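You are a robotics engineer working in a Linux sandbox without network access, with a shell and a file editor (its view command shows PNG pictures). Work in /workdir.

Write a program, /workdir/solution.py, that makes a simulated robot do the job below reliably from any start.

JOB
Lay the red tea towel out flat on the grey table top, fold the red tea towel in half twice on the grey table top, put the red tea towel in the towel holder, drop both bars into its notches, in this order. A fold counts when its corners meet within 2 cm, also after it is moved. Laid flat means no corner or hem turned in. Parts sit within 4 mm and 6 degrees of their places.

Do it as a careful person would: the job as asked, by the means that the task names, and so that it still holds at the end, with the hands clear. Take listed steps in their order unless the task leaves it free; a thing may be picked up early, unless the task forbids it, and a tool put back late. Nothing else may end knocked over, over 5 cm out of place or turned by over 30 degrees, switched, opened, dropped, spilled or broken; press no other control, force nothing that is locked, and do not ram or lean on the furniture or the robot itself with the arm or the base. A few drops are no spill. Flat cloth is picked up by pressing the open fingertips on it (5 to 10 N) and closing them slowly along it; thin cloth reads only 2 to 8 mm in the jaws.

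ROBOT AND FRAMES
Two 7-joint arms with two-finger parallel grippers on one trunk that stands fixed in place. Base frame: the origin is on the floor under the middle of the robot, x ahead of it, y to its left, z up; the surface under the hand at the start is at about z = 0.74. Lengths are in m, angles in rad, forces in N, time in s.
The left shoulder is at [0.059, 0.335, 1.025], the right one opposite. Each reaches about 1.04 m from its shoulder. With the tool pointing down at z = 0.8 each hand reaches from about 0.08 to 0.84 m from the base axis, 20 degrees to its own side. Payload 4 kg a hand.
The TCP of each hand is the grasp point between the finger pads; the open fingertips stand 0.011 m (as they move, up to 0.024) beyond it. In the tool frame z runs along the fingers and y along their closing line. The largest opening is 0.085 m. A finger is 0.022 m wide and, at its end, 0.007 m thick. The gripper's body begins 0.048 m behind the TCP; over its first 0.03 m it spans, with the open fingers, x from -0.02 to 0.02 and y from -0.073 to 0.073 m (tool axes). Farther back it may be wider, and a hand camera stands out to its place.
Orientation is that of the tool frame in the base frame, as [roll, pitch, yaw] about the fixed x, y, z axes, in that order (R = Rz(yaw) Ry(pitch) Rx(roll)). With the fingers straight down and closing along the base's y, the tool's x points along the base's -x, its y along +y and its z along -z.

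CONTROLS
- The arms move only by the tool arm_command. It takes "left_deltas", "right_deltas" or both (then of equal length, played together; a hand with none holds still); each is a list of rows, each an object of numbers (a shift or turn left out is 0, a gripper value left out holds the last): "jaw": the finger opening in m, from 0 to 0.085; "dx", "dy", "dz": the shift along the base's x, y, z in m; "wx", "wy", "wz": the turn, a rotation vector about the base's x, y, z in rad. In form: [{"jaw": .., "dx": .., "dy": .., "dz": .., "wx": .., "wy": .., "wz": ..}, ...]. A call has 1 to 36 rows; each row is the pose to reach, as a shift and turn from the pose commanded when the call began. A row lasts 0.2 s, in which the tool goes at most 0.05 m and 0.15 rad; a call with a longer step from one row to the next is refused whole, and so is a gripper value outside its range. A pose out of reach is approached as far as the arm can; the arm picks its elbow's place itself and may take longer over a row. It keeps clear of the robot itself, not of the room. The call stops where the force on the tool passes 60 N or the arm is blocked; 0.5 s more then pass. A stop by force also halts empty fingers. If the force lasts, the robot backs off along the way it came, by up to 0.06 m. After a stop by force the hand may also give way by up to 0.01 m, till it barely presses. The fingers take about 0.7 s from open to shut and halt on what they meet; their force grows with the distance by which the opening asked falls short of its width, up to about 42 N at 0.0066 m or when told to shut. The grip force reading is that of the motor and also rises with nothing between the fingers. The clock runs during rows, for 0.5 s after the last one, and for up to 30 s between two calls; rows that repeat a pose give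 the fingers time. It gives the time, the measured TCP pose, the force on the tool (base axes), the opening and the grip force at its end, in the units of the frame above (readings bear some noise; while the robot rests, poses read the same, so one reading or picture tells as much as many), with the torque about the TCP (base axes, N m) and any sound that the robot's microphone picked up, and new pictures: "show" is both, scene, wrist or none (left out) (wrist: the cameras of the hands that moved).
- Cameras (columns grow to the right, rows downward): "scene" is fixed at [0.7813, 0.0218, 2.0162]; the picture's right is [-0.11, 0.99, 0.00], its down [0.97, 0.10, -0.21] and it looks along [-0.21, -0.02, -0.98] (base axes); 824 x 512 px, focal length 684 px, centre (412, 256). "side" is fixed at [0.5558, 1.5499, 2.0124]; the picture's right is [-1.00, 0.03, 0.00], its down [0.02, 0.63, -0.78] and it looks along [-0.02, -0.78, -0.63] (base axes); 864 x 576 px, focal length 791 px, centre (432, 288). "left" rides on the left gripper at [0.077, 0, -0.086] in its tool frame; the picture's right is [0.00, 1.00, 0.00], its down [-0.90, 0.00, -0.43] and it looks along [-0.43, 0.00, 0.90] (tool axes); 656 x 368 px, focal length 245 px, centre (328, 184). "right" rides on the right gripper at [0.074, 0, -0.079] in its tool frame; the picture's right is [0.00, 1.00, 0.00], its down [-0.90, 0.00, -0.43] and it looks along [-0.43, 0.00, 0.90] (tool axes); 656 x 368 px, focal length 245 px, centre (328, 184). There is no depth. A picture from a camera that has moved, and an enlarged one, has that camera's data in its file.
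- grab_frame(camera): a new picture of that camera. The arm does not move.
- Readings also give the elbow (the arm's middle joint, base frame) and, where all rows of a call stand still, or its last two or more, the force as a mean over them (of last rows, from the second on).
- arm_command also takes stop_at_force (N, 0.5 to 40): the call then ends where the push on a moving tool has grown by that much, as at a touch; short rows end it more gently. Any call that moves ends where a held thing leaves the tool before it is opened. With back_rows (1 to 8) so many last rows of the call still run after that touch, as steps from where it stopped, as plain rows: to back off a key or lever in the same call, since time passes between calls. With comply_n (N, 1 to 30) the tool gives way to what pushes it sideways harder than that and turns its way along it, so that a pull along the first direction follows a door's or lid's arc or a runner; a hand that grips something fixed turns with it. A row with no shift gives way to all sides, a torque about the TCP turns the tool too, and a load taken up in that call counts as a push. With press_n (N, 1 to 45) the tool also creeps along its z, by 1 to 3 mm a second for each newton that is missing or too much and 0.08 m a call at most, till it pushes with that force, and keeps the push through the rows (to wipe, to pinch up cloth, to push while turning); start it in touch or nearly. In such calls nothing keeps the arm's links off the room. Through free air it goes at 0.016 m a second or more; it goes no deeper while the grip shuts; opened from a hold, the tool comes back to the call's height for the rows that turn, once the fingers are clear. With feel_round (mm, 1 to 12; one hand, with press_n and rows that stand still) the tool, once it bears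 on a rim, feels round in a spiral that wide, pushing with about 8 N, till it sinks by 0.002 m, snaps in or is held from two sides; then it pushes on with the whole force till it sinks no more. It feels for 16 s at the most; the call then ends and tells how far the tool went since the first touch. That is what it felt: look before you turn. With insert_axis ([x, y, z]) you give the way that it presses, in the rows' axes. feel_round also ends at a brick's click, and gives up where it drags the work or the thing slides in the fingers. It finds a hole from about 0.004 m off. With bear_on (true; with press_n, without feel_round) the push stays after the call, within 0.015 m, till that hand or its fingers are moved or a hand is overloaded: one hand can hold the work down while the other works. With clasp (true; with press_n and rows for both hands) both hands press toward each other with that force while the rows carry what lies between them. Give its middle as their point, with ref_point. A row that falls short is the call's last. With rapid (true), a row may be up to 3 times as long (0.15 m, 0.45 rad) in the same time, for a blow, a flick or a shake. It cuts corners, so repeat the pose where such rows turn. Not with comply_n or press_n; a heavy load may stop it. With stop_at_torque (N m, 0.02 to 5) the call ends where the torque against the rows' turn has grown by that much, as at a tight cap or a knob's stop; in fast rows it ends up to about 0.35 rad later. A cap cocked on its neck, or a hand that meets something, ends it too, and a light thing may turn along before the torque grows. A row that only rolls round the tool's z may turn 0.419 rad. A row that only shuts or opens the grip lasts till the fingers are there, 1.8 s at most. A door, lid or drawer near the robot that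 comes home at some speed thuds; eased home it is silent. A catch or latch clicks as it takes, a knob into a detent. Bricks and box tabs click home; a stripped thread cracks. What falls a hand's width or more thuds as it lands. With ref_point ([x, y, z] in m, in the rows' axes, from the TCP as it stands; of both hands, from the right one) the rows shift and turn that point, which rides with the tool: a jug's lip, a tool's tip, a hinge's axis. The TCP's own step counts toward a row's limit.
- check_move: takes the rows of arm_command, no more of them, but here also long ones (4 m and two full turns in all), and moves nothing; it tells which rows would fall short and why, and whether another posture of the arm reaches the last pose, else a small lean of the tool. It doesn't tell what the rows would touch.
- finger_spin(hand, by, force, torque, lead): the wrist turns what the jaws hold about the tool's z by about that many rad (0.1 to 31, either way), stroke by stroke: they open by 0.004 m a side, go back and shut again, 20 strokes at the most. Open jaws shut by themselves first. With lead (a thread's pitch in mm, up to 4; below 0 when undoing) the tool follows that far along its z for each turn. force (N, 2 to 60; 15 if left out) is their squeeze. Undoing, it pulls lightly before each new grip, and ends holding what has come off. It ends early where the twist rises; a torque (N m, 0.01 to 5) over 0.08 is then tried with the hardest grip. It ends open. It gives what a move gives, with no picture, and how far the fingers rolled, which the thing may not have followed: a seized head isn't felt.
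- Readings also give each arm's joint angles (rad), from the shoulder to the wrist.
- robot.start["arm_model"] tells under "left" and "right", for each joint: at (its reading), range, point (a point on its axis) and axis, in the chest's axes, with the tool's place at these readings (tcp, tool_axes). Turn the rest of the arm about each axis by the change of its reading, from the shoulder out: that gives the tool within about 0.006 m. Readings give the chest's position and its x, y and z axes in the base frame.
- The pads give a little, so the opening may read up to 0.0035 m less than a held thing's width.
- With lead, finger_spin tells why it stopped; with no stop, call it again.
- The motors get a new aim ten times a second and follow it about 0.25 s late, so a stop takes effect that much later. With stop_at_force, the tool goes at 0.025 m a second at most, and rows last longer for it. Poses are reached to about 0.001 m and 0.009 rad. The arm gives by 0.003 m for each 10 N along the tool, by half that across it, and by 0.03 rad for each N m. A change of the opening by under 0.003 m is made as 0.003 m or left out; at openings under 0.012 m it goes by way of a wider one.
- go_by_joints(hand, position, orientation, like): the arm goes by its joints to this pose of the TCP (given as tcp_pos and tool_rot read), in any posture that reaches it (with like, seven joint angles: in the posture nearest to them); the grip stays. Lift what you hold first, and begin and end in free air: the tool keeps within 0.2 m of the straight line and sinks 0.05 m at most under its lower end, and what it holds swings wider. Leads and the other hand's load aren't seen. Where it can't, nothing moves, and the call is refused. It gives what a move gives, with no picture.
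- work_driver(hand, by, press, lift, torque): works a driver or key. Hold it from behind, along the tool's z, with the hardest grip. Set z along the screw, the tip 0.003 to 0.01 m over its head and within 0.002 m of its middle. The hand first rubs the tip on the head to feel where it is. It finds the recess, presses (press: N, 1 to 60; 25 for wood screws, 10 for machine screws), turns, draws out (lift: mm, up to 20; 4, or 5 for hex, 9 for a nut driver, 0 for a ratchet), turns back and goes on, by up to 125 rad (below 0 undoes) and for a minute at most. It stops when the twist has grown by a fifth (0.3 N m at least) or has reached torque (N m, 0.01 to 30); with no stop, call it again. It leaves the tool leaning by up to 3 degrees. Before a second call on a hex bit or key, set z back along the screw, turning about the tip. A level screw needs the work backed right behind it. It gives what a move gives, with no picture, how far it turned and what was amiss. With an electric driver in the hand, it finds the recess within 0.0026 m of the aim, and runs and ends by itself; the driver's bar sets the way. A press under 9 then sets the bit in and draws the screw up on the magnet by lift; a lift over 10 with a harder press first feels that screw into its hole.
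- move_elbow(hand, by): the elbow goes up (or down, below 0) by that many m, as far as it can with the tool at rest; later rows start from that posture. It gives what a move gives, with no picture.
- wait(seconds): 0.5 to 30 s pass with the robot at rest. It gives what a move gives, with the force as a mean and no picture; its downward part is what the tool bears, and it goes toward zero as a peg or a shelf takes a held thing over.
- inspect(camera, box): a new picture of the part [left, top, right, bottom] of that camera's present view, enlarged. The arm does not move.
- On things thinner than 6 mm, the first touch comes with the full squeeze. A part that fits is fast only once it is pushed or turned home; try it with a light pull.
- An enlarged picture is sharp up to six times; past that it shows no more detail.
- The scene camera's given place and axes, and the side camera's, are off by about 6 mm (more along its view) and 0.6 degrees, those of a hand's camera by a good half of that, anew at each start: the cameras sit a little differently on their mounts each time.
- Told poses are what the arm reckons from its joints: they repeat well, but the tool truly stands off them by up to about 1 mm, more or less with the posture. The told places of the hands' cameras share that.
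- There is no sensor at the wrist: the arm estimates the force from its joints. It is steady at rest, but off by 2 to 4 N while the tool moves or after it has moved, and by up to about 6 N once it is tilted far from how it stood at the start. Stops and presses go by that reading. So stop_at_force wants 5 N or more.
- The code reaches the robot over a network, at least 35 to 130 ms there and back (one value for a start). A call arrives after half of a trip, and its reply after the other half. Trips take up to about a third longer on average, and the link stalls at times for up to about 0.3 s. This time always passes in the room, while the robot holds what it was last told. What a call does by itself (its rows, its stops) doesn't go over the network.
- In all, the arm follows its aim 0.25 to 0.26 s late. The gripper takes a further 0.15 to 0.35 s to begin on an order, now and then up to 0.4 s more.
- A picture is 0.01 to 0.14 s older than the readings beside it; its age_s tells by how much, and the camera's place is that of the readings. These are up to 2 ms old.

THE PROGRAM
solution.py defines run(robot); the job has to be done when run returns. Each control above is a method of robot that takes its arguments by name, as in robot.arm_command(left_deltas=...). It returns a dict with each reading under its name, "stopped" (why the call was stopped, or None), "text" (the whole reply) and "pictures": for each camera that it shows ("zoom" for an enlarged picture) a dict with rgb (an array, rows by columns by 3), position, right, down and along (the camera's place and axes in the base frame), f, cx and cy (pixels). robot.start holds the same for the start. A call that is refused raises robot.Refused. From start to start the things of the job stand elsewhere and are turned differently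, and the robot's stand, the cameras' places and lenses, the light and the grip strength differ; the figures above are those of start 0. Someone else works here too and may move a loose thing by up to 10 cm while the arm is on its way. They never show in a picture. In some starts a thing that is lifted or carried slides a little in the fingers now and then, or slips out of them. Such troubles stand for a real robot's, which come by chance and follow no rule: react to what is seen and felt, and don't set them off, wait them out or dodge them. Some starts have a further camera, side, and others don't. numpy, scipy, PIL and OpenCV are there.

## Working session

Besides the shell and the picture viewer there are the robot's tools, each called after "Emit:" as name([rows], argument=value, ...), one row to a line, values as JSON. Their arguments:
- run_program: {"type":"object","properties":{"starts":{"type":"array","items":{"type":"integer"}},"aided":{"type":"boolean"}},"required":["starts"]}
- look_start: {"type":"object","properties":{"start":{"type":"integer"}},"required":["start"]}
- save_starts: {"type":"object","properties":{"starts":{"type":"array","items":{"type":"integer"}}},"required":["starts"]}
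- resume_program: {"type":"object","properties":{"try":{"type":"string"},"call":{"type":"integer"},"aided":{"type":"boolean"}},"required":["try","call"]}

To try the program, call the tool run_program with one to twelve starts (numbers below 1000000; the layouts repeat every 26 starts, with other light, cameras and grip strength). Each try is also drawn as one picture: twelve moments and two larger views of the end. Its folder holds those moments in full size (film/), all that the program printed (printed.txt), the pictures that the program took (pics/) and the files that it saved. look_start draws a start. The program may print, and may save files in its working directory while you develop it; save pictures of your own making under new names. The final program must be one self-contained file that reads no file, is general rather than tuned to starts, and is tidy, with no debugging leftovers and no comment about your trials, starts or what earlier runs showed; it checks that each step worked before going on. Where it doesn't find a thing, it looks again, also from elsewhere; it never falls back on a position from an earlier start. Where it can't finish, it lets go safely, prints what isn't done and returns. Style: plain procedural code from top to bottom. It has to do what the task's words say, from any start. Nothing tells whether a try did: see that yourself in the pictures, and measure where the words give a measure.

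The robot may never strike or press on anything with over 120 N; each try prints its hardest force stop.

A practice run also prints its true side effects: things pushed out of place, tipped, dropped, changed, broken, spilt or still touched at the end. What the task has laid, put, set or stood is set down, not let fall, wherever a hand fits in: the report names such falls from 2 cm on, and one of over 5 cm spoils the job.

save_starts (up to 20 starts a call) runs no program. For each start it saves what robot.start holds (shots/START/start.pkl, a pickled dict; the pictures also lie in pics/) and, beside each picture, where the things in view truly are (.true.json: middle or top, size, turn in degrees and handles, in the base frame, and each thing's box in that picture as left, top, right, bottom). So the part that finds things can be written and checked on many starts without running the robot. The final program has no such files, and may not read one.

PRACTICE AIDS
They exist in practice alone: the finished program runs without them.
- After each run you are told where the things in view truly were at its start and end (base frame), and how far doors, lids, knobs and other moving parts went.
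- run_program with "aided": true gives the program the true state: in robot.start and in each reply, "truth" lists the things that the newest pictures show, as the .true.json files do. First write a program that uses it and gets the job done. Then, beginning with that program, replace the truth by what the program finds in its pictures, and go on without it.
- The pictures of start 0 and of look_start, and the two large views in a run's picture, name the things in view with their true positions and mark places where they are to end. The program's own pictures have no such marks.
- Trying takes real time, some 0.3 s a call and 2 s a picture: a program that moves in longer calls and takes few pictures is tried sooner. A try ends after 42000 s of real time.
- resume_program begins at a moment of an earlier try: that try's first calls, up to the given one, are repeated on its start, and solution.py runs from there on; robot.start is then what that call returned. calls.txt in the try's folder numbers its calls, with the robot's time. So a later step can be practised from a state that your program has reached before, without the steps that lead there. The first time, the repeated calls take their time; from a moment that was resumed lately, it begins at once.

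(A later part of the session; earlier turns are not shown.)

```bash
cd /workdir; cat cloth.py
```

```text
# ---------------------------------------------------------------- handling cloth

def finger_short(jaw):
    """How far the open fingertips stay behind the place of the shut ones."""
    return 0.013 * (jaw / 0.085) ** 2.3


def level_lean(hand, xy, yaw):
    """A lean about the closing line that reaches xy, so that both fingertips meet the table together."""
    return reach_lean(hand, at(xy, 0.0), way=along(yaw), most=0.5)


def level_yaw(hand, xy, closing, **choice):
    """The yaw for a pinch along closing, turned as little as the reach asks."""
    for by in sorted(np.arange(-1.5, 1.51, 0.1), key=abs):
        yaw = pick_yaw(hand, at(xy, 0.0), along(heading(closing) + by), **choice)
        if level_lean(hand, xy, yaw) is not None:
            return yaw
    return pick_yaw(hand, at(xy, 0.0), across(xy - SHOULDER[hand][:2]), **choice)


def side_yaw(hand):
    """The yaw at which the hand's camera stands toward the other hand."""
    return math.pi - SIDE[hand] * math.pi / 2


def zone_view(pics, height=0.002):
    table = S["table"]
    return cloth_view(pics, np.array([table["near"] - 0.03, table["middle"] - 0.42]), np.array([table["far"], table["left"] + 0.03]), height)


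def survey_pictures(x=None):
    """Looks at the free part of the table with both hands' cameras."""
    table = S["table"]
    x = table["front"] + 0.13 if x is None else x
    return list(look({h: {**over(h, np.array([x, table["middle"] + SIDE[h] * 0.16]), side_yaw(h), 0.47), "jaw": 0.085} for h in HANDS}).values())


def survey():
    pics = survey_pictures()
    view = zone_view(pics)
    show("survey", view, find_tips(view) if view else (), pics=pics); st("survey")
    return view and {**view, "pics": pics}


def close_look(aims):
    """Looks closely at a tip with each hand, (tip, yaw) for each, and gives the tips as seen from there."""
    pics = look({h: {**over(h, t["point"] + 0.02 * t["inward"], yaw, 0.225, 0.24), "jaw": 0.07} for h, (t, yaw) in aims.items()})
    found = {}
    for hand, (tip, _) in aims.items():
        view = cloth_view([pics[hand]], tip["point"] - 0.14, tip["point"] + 0.14)
        tips = find_tips(view) if view else []
        show("close" + hand[0], view, tips, pics=[pics[hand]])
        tips = [t for t in tips if norm(t["point"] - tip["point"]) < 0.035 and t["inward"] @ tip["inward"] > 0.5]
        if tips:
            found[hand] = min(tips, key=lambda t: norm(t["point"] - tip["point"]))
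        elif view is not None and np.min(np.linalg.norm(view["outline"][view["free"]] - tip["point"], axis=1), initial=1.0) < 0.012:
            found[hand] = tip
        else:
            raise Retry("the towel is not where it was")
    return found


def find_mount(pics, xy):
    """The shift and turn of a hand's camera at which its pictures of the spread towel round xy agree best."""
    x, y = np.meshgrid(*(np.arange(c - 0.18, c + 0.18, 0.003) for c in xy), indexing="ij")
    grid = np.stack([x, y, np.full_like(x, TOP + 0.002)], -1)
    doubt, fix = np.array([0.004, 0.004, 0.012, 0.006, 0.006, 0.006]), np.zeros(6)

    def misfit(fix, blur, shown=None):
        rgb, seen = map(np.array, zip(*(sample(remounted(pic, fix * doubt), grid) for pic in pics)))
        shown = ndimage.binary_erosion(seen, np.ones((1, 4 * blur + 1, 4 * blur + 1))) if shown is None else shown
        red = ndimage.gaussian_filter(np.log((rgb[..., 0] + 6) / (rgb[..., 1] + 6)), (0, blur, blur))
        return (red - (red * shown).sum(0) / np.maximum(shown.sum(0), 1))[shown], shown

    for blur in (4, 4, 4, 3, 3, 2, 2, 1, 1, 1, 1):
        error, shown = misfit(fix, blur)
        slopes = np.array([(misfit(fix + 0.1 * step, blur, shown)[0] - error) / 0.1 for step in np.eye(6)])
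        weighted = slopes / (error.var() + error ** 2) / (60 * blur ** 2)
        fix = fix - np.linalg.solve(weighted @ slopes.T + np.eye(6), weighted @ error + fix)
    log("mount", (fix * doubt).round(4).tolist(), float(error.std()))
    return fix * doubt if np.abs(fix).max() < 4 else np.zeros(6)


def calibrate(view):
    """Finds how the hands' cameras sit on their mounts, from pictures of the spread towel at several yaws and heights."""
    spots = {h: view["middle"] + [0.0, SIDE[h] * 0.16] for h in HANDS}
    shots = [look({h: over(h, spots[h], side_yaw(h) + SIDE[h] * by, height, 0.2) for h in HANDS})
             for by, height in ((0.0, 0.26), (math.pi / 2, 0.3), (math.pi, 0.26), (math.pi, 0.44), (math.pi / 2, 0.44))]
    pickle.dump((shots, view["pics"], spots), open("calib.pkl", "wb"))
    S["mount"] = {h: find_mount([shot[h] for shot in shots] + [pic], spots[h]) for h, pic in zip(HANDS, view["pics"])}
    S["calibrated"] = True


def edge_from(view, origin, way, band=0.03):
    """How far the outline lies from origin along way."""
    line = view["outline"] - origin
    far = line @ way
    far = far[(np.abs(line @ across(way)) < band) & (far > 0)]
    return float(np.median(far)) if len(far) else 0.0


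def outline_box(view, way):
    """The rectangle that fits the outline, its length about along way, and how far the outline falls short of it or spills over it."""
    angle = math.radians(cv2.minAreaRect(view["outline"].astype(np.float32))[2])
    way, middle = along(heading(way) + wrap(angle - heading(way), math.pi / 2)), view["middle"]
    for _ in range(3):
        ahead, behind = (edge_from(view, middle, s * way, 0.06) for s in (1, -1))
        length, middle = ahead + behind, middle + way * (ahead - behind) / 2
        cuts = [middle + s * way * 0.33 * length for s in (1, -1)]
        sides = np.array([[edge_from(view, cut, s * across(way), 0.12 * length) for s in (1, -1)] for cut in cuts])
        cuts = [cut + across(way) * (left - right) / 2 for cut, (left, right) in zip(cuts, sides)]
        middle, way, breadth = np.mean(cuts, 0), unit(cuts[0] - cuts[1]), sides.sum() / 2
    own = (view["outline"] - middle) @ np.array([way, across(way)]).T
    out = np.max(np.abs(own) - [length / 2, breadth / 2], axis=1)
    blunt = [np.min(np.linalg.norm(own - [u * length / 2, v * breadth / 2], axis=1)) for u in (-1, 1) for v in (-1, 1)]
    box = {"middle": middle, "way": way, "length": length, "breadth": breadth, "short": max(-out.min(), 0.7 * max(blunt)), "spill": out.max()}
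    log("box", middle, round(math.degrees(heading(way)), 1), *(round(float(box[k]), 4) for k in ("length", "breadth", "short", "spill")), np.array(blunt), np.ptp(own, axis=0), "free", float(view["free"].mean()))
    return box


def measure(view, height):
    """Looks at both ends of the spread towel from close above; gives the rectangle that fits it."""
    box = outline_box(view, [0.0, 1.0])
    by = heading(box["way"]) - math.pi / 2
    pics = look({h: over(h, box["middle"] + SIDE[h] * box["way"] * 0.2, side_yaw(h) + by, 0.27, 0.2) for h in HANDS})
    pics = view["pics"] + list(pics.values())
    view = zone_view(pics, height)
    if view is None:
        raise Retry("the towel is not where it was")
    show("measure", view, pics=pics); log("gaps", gaps())
    return outline_box(view, box["way"])


def pinch(jobs, push=7, outer=-0.012, leans=None):
    """Presses open fingers down, the outer one so far inside the cloth's edge, and shuts them. A job is (edge, inward, depth, yaw)."""
    goals, paths = {}, {}
    for hand, (edge, inward, depth, yaw) in jobs.items():
        gap = depth - outer
        closing = across(along(yaw)) * np.sign(across(along(yaw)) @ inward)
        xy = edge + inward * depth - closing * gap / 2
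        lean = reach_lean(hand, at(xy, 0.0), leans[hand] if leans else (0.0, 0.0), way=along(yaw), most=0.5)
        lean = reach_lean(hand, at(xy, 0.0)) if lean is None else lean
        if lean is None:
            raise Retry("out of reach")
        low = 0.007 - finger_short(gap) + 0.011 * math.sin(norm(lean))
        goals[hand] = [{"tip": at(xy, 0.06), "yaw": yaw, "lean": lean, "jaw": gap}, {"tip": at(xy, 0.018)}, {"tip": at(xy, low)}]
        paths[hand] = [{"jaw": gap * k, "shift": np.r_[closing * gap * (1 - k) / 2, 0.0]} for k in [1.0] * 5 + list(np.linspace(1, 0, 8)[1:]) + [0.0]]
    move(goals, speed=0.18)
    play({h: [{**S[h], "jaw": row["jaw"], "tip": S[h]["tip"] + row["shift"]} for row in path] for h, path in paths.items()}, press_n=push)
    for h in jobs: jaws(h, "shut")
    st("shut")
    return all(width(hand) > FIRM for hand in jobs)


def check_hold(*hands):
    for hand in hands:
        if not holds(hand):
            raise Retry("the %s hand is empty" % hand)


def let_go(hands=HANDS, jaw=0.04):
    """Opens the hands where they are and lifts them clear."""
    move({h: [{"jaw": jaw}, {}, {}, {}, {"tip": at(S[h]["tip"], max(0.1, S[h]["tip"][2] - TOP))}] for h in hands})


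def put_down():
    """Draws whatever cloth still hangs from the hands well onto the table, and lets go."""
    hands = [h for h in HANDS if holds(h) and S[h]["tip"][2] > TOP + 0.05]
    if len(hands) == 1:
        hand, table = hands[0], S["table"]
        move({OTHER[hand]: [{"jaw": 0.04}, {"tip": S[OTHER[hand]]["tip"] + [0.0, -SIDE[hand] * 0.1, 0.08]}, park(OTHER[hand], table["middle"])]})
        move({hand: [{"tip": at([table["front"] + x, table["middle"]], z), "lean": (0.0, 0.0)} for x, z in ((0.1, 0.55), (0.2, 0.2), (0.3, 0.04))]})
    elif hands:
        shift = at([S["table"]["front"] + 0.25, S["table"]["middle"]], 0.04) - (S["left"]["tip"] + S["right"]["tip"]) / 2
        move({h: [{"tip": S[h]["tip"] + shift * [0.5, 1.0, 0.0]}, {"tip": S[h]["tip"] + shift}] for h in HANDS})
    let_go()


def pull_taut(most):
    """Draws the hands apart along y until the cloth pulls; gives the span."""
    span = abs(S["left"]["tip"][1] - S["right"]["tip"][1])
    if most > span:
        move({h: {"tip": S[h]["tip"] + [0.0, SIDE[h] * (most - span) / 2, 0.0]} for h in HANDS}, speed=0.025, stop_at_force=5)
    check_hold(*HANDS)
    return norm(tip_of("left") - tip_of("right"))


def pair(x, height, span, y=None, **more):
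    """Goals for two hands that hold a line along y."""
    y = S["table"]["middle"] if y is None else y
    return {h: {"tip": at([x, y + SIDE[h] * span / 2], height), **more} for h in HANDS}


def together(*pairs):
    return {h: [p[h] for p in pairs] for h in HANDS}


def tip_yaw(hand, tip):
    """The yaw that pinches a tip so that the cloth will face the other hand at yaw pi, and how far reach turns it aside."""
    middle = heading(at(tip["point"], 0.0) - SHOULDER[hand]) + math.pi
    for by in sorted(np.arange(-3.1, 3.11, 0.1), key=abs):
        yaw = middle + wrap(heading(tip["inward"]) - SIDE[hand] * math.pi / 2 + by - middle)
        if abs(yaw - middle) < math.pi - 0.25 and level_lean(hand, tip["point"], yaw) is not None:
            return yaw, abs(by)
    return middle, math.pi


def take_tip(hand, tip):
    """Pinches a tip of the towel along its middle line."""
    for depth in (0.04, 0.046, 0.052):
        tip = close_look({hand: (tip, tip_yaw(hand, tip)[0])})[hand]
        if pinch({hand: (tip["point"], tip["inward"], depth, tip_yaw(hand, tip)[0])}):
            return
        log("weak tip")
        let_go([hand])
    raise Retry("a tip of the towel cannot be pinched")


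def park(hand, y):
    """The goal where a hand waits while the other one works round y."""
    y = SIDE[hand] * max(SIDE[hand] * y + 0.33, 0.1)
    return {"tip": at([S["table"]["front"] + 0.02, y], 0.25), "lean": (0.0, 0.0), "yaw": math.pi}


def draw_in(span, length, end, low=0.01, y=None):
    """Lets the held cloth hang beyond the table's near edge and draws it in over that edge, until the hands are at x = end."""
    near = S["table"]["near"]
    legs = [pair(x, z, span, y) for x, z in ((near - 0.04, length + 0.04), (near - 0.04, max(0.08, length - 0.13)), (near + 0.04, 0.065),
                                               (near + 0.13, max(low, 0.028)), (end - 0.01, max(low, 0.016)), (end, low))]
    for leg in legs:
        for hand in HANDS:
            leg[hand]["lean"] = (0.0, 0.0)
    move(together(*legs[:2]), speed=0.2); st("over")
    check_hold(*HANDS)
    move(together(*legs[2:]), speed=0.17)
    check_hold(*HANDS); st("laid")


def take_lowest(holder):
    """Hangs the towel from one hand, draws it in over the table's edge and takes its free end with the other hand."""
    near, middle = S["table"]["near"], S["table"]["middle"]
    taker, side = OTHER[holder], SIDE[holder]
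    y = np.clip(0.0, middle - 0.15, middle + 0.15)
    move({holder: [{"tip": at(S[holder]["tip"], 0.2), "lean": (0.0, 0.0)}, {"tip": at([near + 0.12, y], 0.6), "yaw": side_yaw(holder)}],
          taker: park(taker, y)})
    check_hold(holder); st("hang")
    move({holder: [{"tip": at([max(near - 0.07, 0.19), y], height)} for height in (0.6, 0.4)]}, speed=0.2); st("over")
    spot = np.array([near + 0.12, y + side * 0.03])
    reply = move({holder: [{"tip": at([near + 0.1, y + side * 0.03], 0.3)}, {"tip": at([near + 0.43, y + side * 0.15], 0.3)}, {}],
                  taker: [{}, {"yaw": side_yaw(holder), "jaw": 0.06}, over(taker, spot, side_yaw(holder), 0.307)]}, speed=0.2, show="wrist")
    check_hold(holder); st("strip")
    view = zone_view([reply["pictures"][taker]])
    tips = find_tips(view) if view else []
    show("strip", view, tips, pics=[reply["pictures"][taker]])
    if not tips:
        raise Retry("no free end")
    take_tip(taker, max(tips, key=lambda t: norm(t["point"] - S[holder]["tip"][:2]) + 0.04 * t["clean"]))


def stretch(lifter, height, slack, most):
    """Raises both hands with the cloth between them and pulls it taut; gives the span."""
    hang = pair(S["table"]["near"] + 0.08, height, slack, lean=(0.0, 0.0), yaw=math.pi)
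    move({lifter: [{"tip": at(S[lifter]["tip"], 0.08)}, hang[lifter]], OTHER[lifter]: [{}, hang[OTHER[lifter]]]})
    return pull_taut(most) - 0.007


def lay_diagonal(lifter):
    """Lays the towel down doubled along the line between the hands. Gives the hand at which the upper layer's long hem ends."""
    table = S["table"]
    span = stretch(lifter, 0.33, 0.4, 0.6)
    log("diagonal span", span); st("taut")
    end = max(table["near"] + 0.33, 0.62)
    draw_in(span, 0.29, end, 0.045, table["middle"] + 0.015)
    if span < 0.5:
        return None
    pics = [grab(hand) for hand in HANDS]
    view = zone_view(pics)
    spots = [np.array([end - x, table["middle"] + 0.015 + y]) for x in (0.06, 0.1) for y in (-0.1, -0.05, 0.0, 0.05, 0.1)]
    twist = sum(weave_match(view, spot, [0.0, 1.0]) for spot in spots) if view else 0j
    show("twist", view, marks=spots, pics=pics); log("twist", twist)
    return "left" if twist.imag < 0 else "right"


def hand_over(hand):
    """Sets one hand's end of the towel down and lifts that hand."""
    move({hand: {"tip": at(S[hand]["tip"][:2] - [0.0, SIDE[hand] * 0.025], 0.014)}}, speed=0.1)
    let_go([hand])


def take_peak(hand):
    """Takes the corner of the upper layer that lies on this hand's side; False if no flat corner is there."""
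    held = S[OTHER[hand]]["tip"][:2]
    spot = held + [-0.26, SIDE[hand] * 0.39]
    yaw = side_yaw(OTHER[hand])
    pic = look({hand: {**over(hand, spot, yaw, 0.357), "jaw": 0.07}})[hand]
    view = zone_view([pic])
    tips = find_tips(view) if view else []
    show("peak", view, tips, pics=[pic])
    tips = [t for t in tips if norm(t["point"] - spot) < 0.1 and t["angle"] < 2.0 and t["weave"] > 0.3]
    if tips:
        take_tip(hand, max(tips, key=lambda t: norm(t["point"] - held)))
    return bool(tips)


def open_out(view, tips):
    """Finds a diagonal by letting the towel hang, goes on from there to a long hem, and lays the towel down from that."""
    def merit(choice):
        hand, tip = choice
        return (0.5 * tip["clean"] + tip["plain"] - tip["bulk"] + 4 * norm(tip["point"] - view["middle"]) + 1.5 * tip["point"][0]
                - 0.7 * tip_yaw(hand, tip)[1] - norm(tip["point"] - SHOULDER[hand][:2]))

    holder, tip = max(((h, t) for h in HANDS for t in tips), key=merit)
    move({OTHER[holder]: park(OTHER[holder], tip["point"][1])})
    take_tip(holder, tip)
    for _ in range(3):
        take_lowest(holder)
        keeper = lay_diagonal(OTHER[holder])
        holder = keeper or OTHER[holder]
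        hand_over(OTHER[holder])
        if keeper and take_peak(OTHER[holder]):
            span = stretch(OTHER[holder], 0.39, 0.38, LONG)
            log("hem span", span); st("taut")
            draw_in(span, SHORT, S["table"]["front"] + SHORT - 0.015, 0.014)
            break
    let_go()


def long_hems(view, tips):
    """The pairs of corners, the left one first, that a straight long hem joins."""
    pairs = []
    for a, b in zip(tips, tips[1:] + tips[:1]):
        a, b = sorted((a, b), key=lambda t: -t["point"][1])
        way = unit(a["point"] - b["point"])
        hem = np.linspace(a["point"], b["point"], 12)
        straight = all(np.min(np.linalg.norm(view["outline"] - p, axis=1)) < 0.045 for p in hem)
        square = all(1.2 < t["angle"] < 2.05 and t["weave"] > 0.3 for t in (a, b))
        if straight and square and way[1] > 0.75 and LONG - 0.06 < norm(a["point"] - b["point"]) < LONG + 0.025:
            pairs.append((a, b))
    return pairs


def lay_from_hem(ends, deeper):
    """Takes a long hem by its corners, lets the towel hang from it, and draws it in over the table's edge."""
    way = unit(ends[0]["point"] - ends[1]["point"])
    inward = across(way) * np.sign(across(way) @ ends[0]["inward"])
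    yaws = {h: side_yaw(h) + heading(way) - math.pi / 2 for h in HANDS}
    tips = close_look({h: (t, yaws[h]) for h, t in zip(HANDS, ends)})
    if not pinch({h: (t["point"] - SIDE[h] * 0.014 * way, inward, 0.033 + deeper, yaws[h]) for h, t in tips.items()}):
        let_go()
        return False
    span = norm(S["left"]["tip"] - S["right"]["tip"])
    hang = pair(S["table"]["near"] + 0.08, SHORT + 0.04, span - 0.004)
    for hand in HANDS:
        hang[hand].update(yaw=side_yaw(hand), lean=(0.0, 0.0))
    move(together({h: {"tip": at(S[h]["tip"], 0.06)} for h in HANDS}, hang))
    check_hold(*HANDS)
    draw_in(span - 0.002, SHORT, S["table"]["front"] + SHORT - 0.02, 0.008)
    if inward[0] > 0:
        move({h: [{"jaw": 0.04, "tip": S[h]["tip"] + [0.018, 0.0, 0.0]}, {}, {}, {}, {"tip": S[h]["tip"] + [0.055, 0.0, 0.0]}] for h in HANDS}, speed=0.08)
    let_go()
    return True


def is_flat(box):
    return box["length"] > LONG - 0.016 and box["breadth"] > SHORT + 0.003 and box["short"] < 0.012 and box["spill"] < 0.012


def lay_flat():
    """Works on the towel until it lies flat with its long hems along y; gives the rectangle that fits it."""
    lays = misses = 0
    for _ in range(P["tries"]):
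        try:
            view = survey()
            if view is None:
                raise Trouble("the towel is not found")
            spread = view["area"] / (LONG * SHORT)
            log("spread", spread)
            if spread > 0.8 and not S["calibrated"]:
                calibrate(view)
                continue
            if spread > 0.92 and lays >= 2 and is_flat(box := measure(view, 0.002)):
                return box
            tips = find_tips(view)
            hems = long_hems(view, tips)
            log("hems", [(a["point"].round(3).tolist(), b["point"].round(3).tolist()) for a, b in hems])
            if hems and misses < 3 and lays < (5 if spread > 0.8 else 1):
                laid = lay_from_hem(min(hems, key=lambda e: e[0]["point"][0] + e[1]["point"][0]), 0.004 * misses)
                lays, misses = (lays + 1, 0) if laid else (lays, misses + 1)
            else:
                lays = misses = 0
                open_out(view, tips)
        except Retry as why:
            log("again:", why)
            lays = 0
            put_down()
    raise Trouble("the towel does not lie flat")
```

```bash
cd /workdir; cat fold.py main.py dev.py exp.py
```

```text
# ---------------------------------------------------------------- folding

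def pinch_ridge(spots, yaws, leans, gap):
    """Presses both fingertips of each hand on the cloth and shuts them evenly, so that a ridge rises at its spot."""
    goals = {}
    for hand, xy in spots.items():
        lean = reach_lean(hand, at(xy, 0.0), leans[hand], way=along(yaws[hand]), most=0.5)
        if lean is None:
            raise Retry("out of reach")
        low = 0.008 - finger_short(gap) + 0.011 * math.sin(norm(lean))
        goals[hand] = [{"tip": at(xy, 0.06), "yaw": yaws[hand], "lean": lean, "jaw": gap}, {"tip": at(xy, 0.02)}, {"tip": at(xy, low)}]
    move(goals, speed=0.18)
    play({h: [{**S[h], "jaw": gap * k} for k in [1.0] * 6 + list(np.linspace(1, 0, 8)[1:]) + [0.0]] for h in spots}, press_n=8)
    for h in spots: jaws(h, "shut")
    st("shut")
    return min(width(hand) for hand in spots)


def first_fold(box):
    """Lifts the flat towel by its long middle line, so that it hangs doubled, and draws it in over the table's edge."""
    middle, way = box["middle"], box["way"]
    for inset, gap in ((0.016, 0.034), (0.022, 0.04), (0.016, 0.046)):
        spots = {h: middle + SIDE[h] * way * (box["length"] / 2 - inset) for h in HANDS}
        yaws = {h: pick_yaw(h, at(spots[h], 0.0), across(way), near=side_yaw(h)) for h in HANDS}
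        if pinch_ridge(spots, yaws, dict.fromkeys(HANDS, (0.0, 0.0)), gap) > FIRM:
            break
        log("weak ridge")
        let_go(jaw=gap)
    else:
        raise Retry("the towel's middle cannot be pinched")
    span = norm(S["left"]["tip"] - S["right"]["tip"])
    hang = pair(middle[0], 0.21, span - 0.006)
    for hand in HANDS:
        hang[hand]["yaw"] = side_yaw(hand)
    move(hang, speed=0.15); st("hang")
    check_hold(*HANDS)
    draw_in(span - 0.003, SHORT / 2, S["table"]["front"] + SHORT / 2 - 0.01)
    let_go(jaw=0.03)


def in_file(points, span):
    """Goals that carry the line between two close hands through points, the hands leant so as to reach and keep clear of each other."""
    ahead = {h: np.sign(S[h]["tip"][0] - S[OTHER[h]]["tip"][0]) for h in HANDS}

    def goal(point, leans):
        return {h: {"tip": point + [ahead[h] * span / 2, 0.0, 0.0], "yaw": math.pi * round(S[h]["yaw"] / math.pi), "lean": lean}
                for h, lean in zip(HANDS, leans.reshape(2, 2))}

    def cost(leans, point, last):
        states = goal(point, leans)
        strain = max(0.0, 0.04 - clearance(states))
        for hand, state in states.items():
            reach, bend, _ = posture(hand, state["tip"], tool_axes(state["yaw"], state["lean"]))
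            strain += max(0.0, reach - 0.7, 0.285 - reach) + 0.2 * max(0.0, bend - 1.85)
        return norm(leans) ** 2 + norm(leans - last) ** 2 + 2000 * strain ** 2

    legs, leans = [], np.r_[S["left"]["lean"], S["right"]["lean"]]
    for point in points:
        leans = optimize.minimize(cost, leans, args=(point, leans), method="Powell", options={"xtol": 0.01, "ftol": 0.01}).x
        legs.append(goal(point, leans))
    log("leans", np.array([[norm(leg[h]["lean"]) for leg in legs] for h in HANDS]))
    return legs


def second_fold(box):
    """Lifts the doubled towel by its short middle line till it hangs, and lays it down toward the holder."""
    middle, way, table = box["middle"], box["way"], S["table"]
    outer = "left" if table["middle"] > -0.03 else "right"
    inner, out = OTHER[outer], -across(way)
    spots = {outer: middle + out * (box["breadth"] / 2 - 0.018), inner: middle - out * (box["breadth"] / 2 - P["in2"])}
    yaws = {outer: heading(out) + math.pi, inner: heading(out) + math.pi - SIDE[inner] * math.pi}
    leans = {outer: -out * 0.15, inner: out * 0.2}
    move({h: {"tip": at(spots[h] + SIDE[h] * way * 0.09, 0.1), "yaw": yaws[h], "lean": leans[h], "jaw": 0.04} for h in HANDS})
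    if pinch_ridge(spots, yaws, leans, P["gap2"]) <= FIRM:
        raise Retry("the towel's middle cannot be pinched")
    start = (spots["left"] + spots["right"]) / 2
    end = np.array([max(start[0], min(S["holder"][0] - 0.03, 0.6)), np.clip(-0.08, table["middle"] - 0.23, table["middle"] - 0.04)])
    aside = start[0] - end[0]
    points = [at(start, height) for height in (0.07, 0.17, 0.265)]
    points += [at(end + [aside * part, y], height) for part, y, height in
               ((0.6, 0.34, 0.265), (0.5, 0.25, 0.205), (0.3, 0.13, 0.11), (0.0, 0.02, 0.025), (0.0, 0.0, 0.012))]
    legs = in_file(points, norm(spots["left"] - spots["right"]) - 0.003)
    for part in (legs[:1], legs[1:4], legs[4:]):
        reply = move(together(*part), speed=0.15, show="wrist"); st("fold2")
        keep("fold2", reply["pictures"][inner]["rgb"]); dump("fold2", (reply["pictures"], spots, inner))
        check_hold(*HANDS)
    move({h: [{"jaw": 0.03}, {}, {}, {}, {"tip": at(S[h]["tip"], 0.045)}, {"tip": at(S[h]["tip"][:2] + [0.0, SIDE[h] * 0.12], 0.11)}] for h in HANDS})
    move({h: {"tip": at([table["front"] + 0.05, max(end[1], -0.1) + y], 0.2), "yaw": math.pi, "lean": (0.0, 0.0)} for h, y in (("left", 0.42), ("right", -0.1))})
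    return end + [0.0, LONG / 4], np.array([0.0, -1.0])


def see_stack(middle, way, base=0.0):
    """Looks at the twice folded towel from above; gives the rectangle that fits it."""
    for _ in range(3):
        pic = look({"right": {**over("right", middle, heading(way) + 1.5 * math.pi, 0.32, 0.2), "jaw": 0.085}})["right"]
        view = cloth_view([pic], middle - 0.3, middle + 0.3, base + 0.008)
        if view is None:
            break
        show("stack", view, pics=[pic]); log("gaps", gaps())
        if view["free"].all() and norm(view["middle"] - middle) < 0.04:
            return outline_box(view, way)
        middle = view["middle"]
    raise Retry("the towel is not where it was")


def trail(hold, course, end, down):
    """Points (xy, course) on which to lead the towel, like a trailer, until it lies straight along down behind end."""
    axle, path = hold - 0.17 * along(course), []
    while (end - hold) @ along(down) > 0 and len(path) < 250:
        wish = down - math.atan((axle - end) @ across(along(down)) / 0.12)
        hold = hold + 0.005 * along(course + np.clip(2.5 * wrap(wish - course), -0.9, 0.9))
        course += wrap(heading(hold - axle) - course)
        axle = hold - 0.17 * along(course)
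        path.append((hold, course))
    return path[::-6][::-1]


def into_holder(box):
    """Takes the folded towel by the middle of its fold and leads it over the holder's side wall, its open end trailing."""
    way, holder = box["way"], S["holder"]
    down = holder[2] - math.pi / 2
    if not pinch({"right": (box["middle"] + way * box["length"] / 2, -way, P["cdepth"], heading(way) + 1.5 * math.pi)}):
        raise Retry("the folded towel is not firmly held")
    end = holder[:2] + along(down) * (LONG / 4 - 0.035)
    path = trail(S["right"]["tip"][:2], heading(way), end, down)
    goals = []
    for i, (xy, course) in enumerate(path):
        height = min(0.03 * (i + 1.5), np.interp(norm(end - xy), [0.0, 0.03, 0.12, 0.2], [0.024, 0.035, 0.065, P["carry"]]))
        goals.append({"tip": at(xy, height), "yaw": course + 1.5 * math.pi, "lean": (0.0, 0.0)})
    cuts = [0, len(goals) - 12, len(goals) - 7, len(goals)]
    for a, b in zip(cuts, cuts[1:]):
        move({"right": goals[a:b]}, speed=0.12); st("carry"); log("gaps", gaps())
        if P["snaps"]: zoom("scene", S["right"]["tip"] + [0, 0.1, -0.04], 0.22, "carry")
        check_hold("right")
    let_go(["right"], jaw=0.03)
# ---------------------------------------------------------------- the job

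def find_holder():
    """Finds the holder roughly in the first pictures, or else in new ones with the hands moved aside."""
    pics = [S["now"]["pictures"][name] for name in ("scene", "right", "left")]
    for y in (0.45, 0.15, None):
        for pic in pics:
            if (pose := rough_holder(pic, *EVERYWHERE)) is not None:
                return pose
        if y is not None:
            pics = list(look({h: {"tip": at([0.4, SIDE[h] * y], 0.4), "yaw": math.pi} for h in HANDS}).values()) + [grab("scene")]
    raise Trouble("the holder is not found")


def table_edges(pics):
    x, y = S["holder"][:2]
    return np.array([table_edge(pics, (0.12, y + 0.26), (x - 0.1, y + 0.7), 0, 1),
                     table_edge(pics, (x - 0.2, y + 0.55), (x + 0.25, y + 1.0), 1, -1)], float)


def set_zone(near, left, right):
    S["table"] = {"near": near, "front": max(near + 0.035, 0.37), "far": near + 0.69, "left": left, "right": right,
                  "middle": max((left + right) / 2, right + LONG / 2 + 0.025)}


def find_zone(scene):
    """Finds the table's near and left edges and the room that holder and bars leave; an edge counts once two looks agree on it."""
    x, y = S["holder"][:2]
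    seen = [table_edges([scene])]
    near, left = np.where(np.isnan(seen[0]), (x - 0.3, y + 0.8), seen[0])
    set_zone(near, left, y + HOLDER[1] / 2)
    edges = np.full(2, np.nan)
    for step in (0.1, 0.03, 0.17, 0.0):
        seen.append(table_edges(survey_pictures(S["table"]["front"] + step)))
        edges = np.where(np.isnan(edges) & (np.abs(seen[-1] - seen[:-1]) < 0.035).any(0), seen[-1], edges)
        log("edges", seen[0], seen[-1])
        if not np.isnan(edges).any():
            break
    else:
        raise Trouble("the table's edges are not found")
    xy = S["holder"][:2] - [0.12, 0.0]
    pic = look({"right": over("right", xy, math.pi, 0.47)})["right"]
    pose = rough_holder(pic, xy - 0.4, xy + 0.4)
    S["holder"] = S["holder"] if pose is None else pose
    ends = [bar[1] + abs(math.sin(bar[2])) * BAR / 2 for bar in rough_bars(pic, xy - 0.4, xy + 0.4)]
    set_zone(*edges, max([p[1] for p in box_corners(S["holder"], HOLDER, 0.0)] + ends))
    log("zone", {k: round(float(v), 3) for k, v in S["table"].items()}, S["holder"], np.array(ends))
import time, pickle, os, re
T0=time.time()
START=int(re.search(r'start(\d+)',os.getcwd()).group(1)) if 'start' in os.getcwd() else -1
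def log(*a):
    with open('log.txt','a') as f: print(*[np.round(x,3).tolist() if isinstance(x,np.ndarray) else round(x,4) if isinstance(x,float) else x for x in a],file=f)
def begin(robot):
    S['robot']=robot; note(robot.start)
    for h in HANDS: read_hand(h)
    S['cams']=dict(robot.start.get('pictures') or {})
def cam(name):
    if name not in S['cams']:
        S['cams'][name]=note(S['robot'].grab_frame(camera=name))['pictures'][name]
    return S['cams'][name]
def thing(name,key=None):
    return [t for t in S['truth'] if t['name']==name and (key is None or key in t)]
def tc(): return np.array(thing('red tea towel')[0]['own_corners'])
def st(tag):
    n=S['now']; t=thing('red tea towel') if 'truth' in S else None
    log(f"[{tag}] t={n['time_s']} real={time.time()-T0:.0f}", *(f"{h[0]}:{np.round(tip_of(h),3).tolist()} y{math.degrees(S[h]['yaw']):.0f} w={n[h+'_width']} F={n[h+'_contact_force']}" for h in HANDS))
    if t and tag[0]!='_': log('      ',t[0]['own_corners'],t[0]['lies_open'],t[0]['top_z'], {k:v for k,v in t[0].items() if k not in ('name','centre','corners','top_z','own_corners','lies_open','box')} or '')
NS=[0]
def keep(tag,rgb):
    NS[0]+=1; cv2.imwrite(f'v{NS[0]:02d}_{tag}.jpg',np.clip(rgb,0,255).astype(np.uint8)[...,::-1],[cv2.IMWRITE_JPEG_QUALITY,90])
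def zoom(name,c,r,tag=None):
    if name=='side' and 'side' not in S['cams']: name='scene'
    pic=cam(name); u=project(pic,c); k=pic['f']*r/((np.array(c)-pic['position'])@pic['along']); h,w=pic['rgb'].shape[:2]
    b=[max(0,u[0]-k*w/h),max(0,u[1]-k),min(w,u[0]+k*w/h),min(h,u[1]+k)]
    try: p=note(S['robot'].inspect(camera=name,box=[int(x) for x in b]))['pictures']['zoom']
    except Exception as e: log('zoom failed',e); return None
    if tag: keep(tag,p['rgb'])
    return p
def snap(name,tag=None):
    p=note(S['robot'].grab_frame(camera=name))['pictures'][name]
    if tag: keep(tag,p['rgb'])
    return p
def draw(view,tips=(),marks=()):
    im=np.ascontiguousarray(np.clip(view['rgb'],0,255).astype(np.uint8)); im[~view['known']]//=3
    P=lambda p:tuple(int(round(x)) for x in ((np.asarray(p)[:2]-view['low'])/view['cell'])[::-1])
    for p,f in zip(view['outline'][::2],view['free'][::2]): cv2.circle(im,P(p),0,(0,255,0) if f else (255,0,255))
    for t in tips:
        for e in t['edges']: cv2.line(im,P(t['point']),P(t['point']+0.03*e),(0,0,255),1)
        cv2.putText(im,f"{math.degrees(t['angle']):.0f} b{t['blunt']*1000:.0f} w{t['weave']:.1f} {t['runs'][0]*100:.0f}/{t['runs'][1]*100:.0f}",(min(P(t['point'])[0],im.shape[1]-140),P(t['point'])[1]),0,0.45,(0,255,255) if t['clean'] else (255,255,0),1)
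    for m in marks: cv2.circle(im,P(m),4,(0,255,255),1)
    return im
def show(tag,view,tips=(),marks=(),pics=None):
    if view is None: log('no view',tag); return
    if 'truth' in S and thing('red tea towel'): marks=list(marks)+list(tc())
    keep(tag,draw(view,tips,marks))
    if pics: pickle.dump((pics,S.get('truth')),open(f'v{NS[0]:02d}_{tag}.pkl','wb'))
def jaws(h,tag):
    if not P.get('jaws'): return
    p=note(S['robot'].inspect(camera=h,box=[228,150,428,262]))['pictures']['zoom']; keep(tag+h[0],p['rgb'])
P=dict(tries=7,carry=0.09,gap2=0.04,inset1=0.014,short1=0.024,leanf=0.15,leann=0.3,inset2=0.025,depth2=0.042,outer2=0.008,short2=0.034,hem=0.034,over1=0.0,land1=0.012,open1=0.04,sweep1=0.0,side=0.035,over2=0.0,push2=8,land2=0.018,open2=0.05,sweep2=0.0,jaws=0,rounds=4,snaps=0,sweep=1,until=170,lays=1)
def set_table(tb):
    near=tb[0]-0.345
    S['table']=dict(right=tb[1]-0.134,near=near,far=tb[0]+0.345,left=tb[1]+0.499,middle=tb[1]+0.183,front=max(near+0.035,0.37))
def gaps():
    if 'truth' not in S or not thing('red tea towel'): return ''
    c=tc(); return np.round([norm(c[i]-c[j]) for i,j in ((0,1),(3,2),(0,3),(1,2),(0,2),(1,3))],3)
def truth_of(name):
    return [(t['centre'],t['yaw'],t.get('tilt')) for t in thing(name,'centre')] if 'truth' in S else ''
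def dump(tag,pic):
    pickle.dump((pic,S.get('truth')),open(f'v{NS[0]:02d}_{tag}.pkl','wb'))
def restore(robot,folder,jaws=None):
    import ast
    S['robot']=robot; note(robot.start); S['cams']={}
    for h in HANDS:
        read_hand(h); S[h]['jaw']=0.0 if width(h)<0.012 else None
    lines=open(f'/workdir/runs/{folder}/log.txt').read().split('\n')
    z=[l for l in lines if l.startswith('zone')][0]
    S['table']=ast.literal_eval(z[5:z.index('}')+1]); S['holder']=np.array(ast.literal_eval(z[z.index('}')+2:z.index(']')+1]))
    m=[np.array(ast.literal_eval(l[6:l.index(']')+1])) for l in lines if l.startswith('mount')]
    if m: S['mount']=dict(zip(HANDS,m)); S['calibrated']=True
    with open('log.txt','a') as f:
        print(z,file=f)
        for l in lines:
            if l.startswith('mount'): print(l,file=f)
def hem_x(view,y):
    o=view['outline']; p=o[np.abs(o[:,1]-y)<0.012]; return float(np.median(p[p[:,0]<view['middle'][0],0]))
def scoop(jobs,push=7,rows=8):
    goals,paths={},{}
    for h,(edge,depth,outer,lean) in jobs.items():
        gap=depth+outer; xy=edge+[depth-gap/2,0]
        goals[h]=[{'tip':at(xy,0.05),'yaw':side_yaw(h),'lean':(lean(gap),0),'jaw':gap},{'tip':at(xy,0.018)},{'tip':at(xy,0.007-finger_short(gap))}]
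        paths[h]=[{'jaw':gap*k,'shift':np.array([gap*(1-k)/2,0,0]),'lean':np.array([lean(gap*k),0])} for k in [1.0]*5+list(np.linspace(1,0,rows)[1:])+[0.0]]
    move(goals,speed=0.18)
    play({h:[{**S[h],'jaw':r['jaw'],'lean':r['lean'],'tip':S[h]['tip']+r['shift']} for r in p] for h,p in paths.items()},press_n=push)
    st('shut')
def rise_of(r): return lambda g: math.asin(min(0.3,r/(g+0.007)))
def lift_look(hands,tag,height=0.06):
    for h in hands: keep(tag+'shut'+h[0],note(S['robot'].inspect(camera=h,box=[188,120,468,277]))['pictures']['zoom']['rgb'])
    r=move({h:{'tip':at(S[h]['tip'],height)} for h in hands},speed=0.15,show='wrist'); st('lift')
    for h in hands: keep(tag+h[0],r['pictures'][h]['rgb'])
def saved_view(folder):
    import glob
    pics,_=pickle.load(open(sorted(glob.glob(f'/workdir/runs/{folder}/v*_measure.pkl'))[-1],'rb')); return zone_view(pics,0.004)
def jz(h,tag): keep(tag,note(S['robot'].inspect(camera=h,box=[258,150,398,229]))['pictures']['zoom']['rgb'])
def tryit(f,*a,**k):
    try: return f(*a,**k)
    except Retry as e: log('RETRY',str(e)[:70])
def fold2_pose(box,gap,in_in=0.018,in_out=0.022,li=0.2,lo=0.15):
    middle,way=box['middle'],box['way']; outer='left' if S['table']['middle']>-0.03 else 'right'; inner,out=OTHER[outer],-across(way)
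    spots={outer:middle+out*(box['breadth']/2-in_out),inner:middle-out*(box['breadth']/2-in_in)}
    yaws={outer:heading(out)+math.pi,inner:heading(out)+math.pi-SIDE[inner]*math.pi}; leans={outer:-out*lo,inner:out*li}
    move({h:[{"tip":at(spots[h]+SIDE[h]*way*0.09,0.08),"yaw":yaws[h],"lean":leans[h],"jaw":gap},{'tip':at(spots[h],0.05)},{'tip':at(spots[h],0.02)},{'tip':at(spots[h],0.008-finger_short(gap)+0.011*math.sin(norm(leans[h])))}] for h in HANDS})
    return spots,inner,outer
BOX13=dict(middle=np.array([.456,.19]),way=np.array([0,1.]),length=.494,breadth=.1785)
def ridge(spots,gaps_,push,leans=None,rows=8,tag='r'):
    yaws={'left':math.pi,'right':2*math.pi}; leans=leans or dict(left=0,right=0)
    move({h:[{'tip':at(spots[h],0.05),'yaw':yaws[h],'lean':(leans[h],0),'jaw':gaps_[h]},{'tip':at(spots[h],0.02)},{'tip':at(spots[h],0.008-finger_short(gaps_[h])+0.011*abs(leans[h]))}] for h in spots})
    play({h:[{**S[h],'jaw':gaps_[h]*k} for k in [1.0]*6+list(np.linspace(1,0,rows)[1:])+[0.0]] for h in spots},press_n=push); st('shut')
    if 'right' in spots: jz('right',tag)
```

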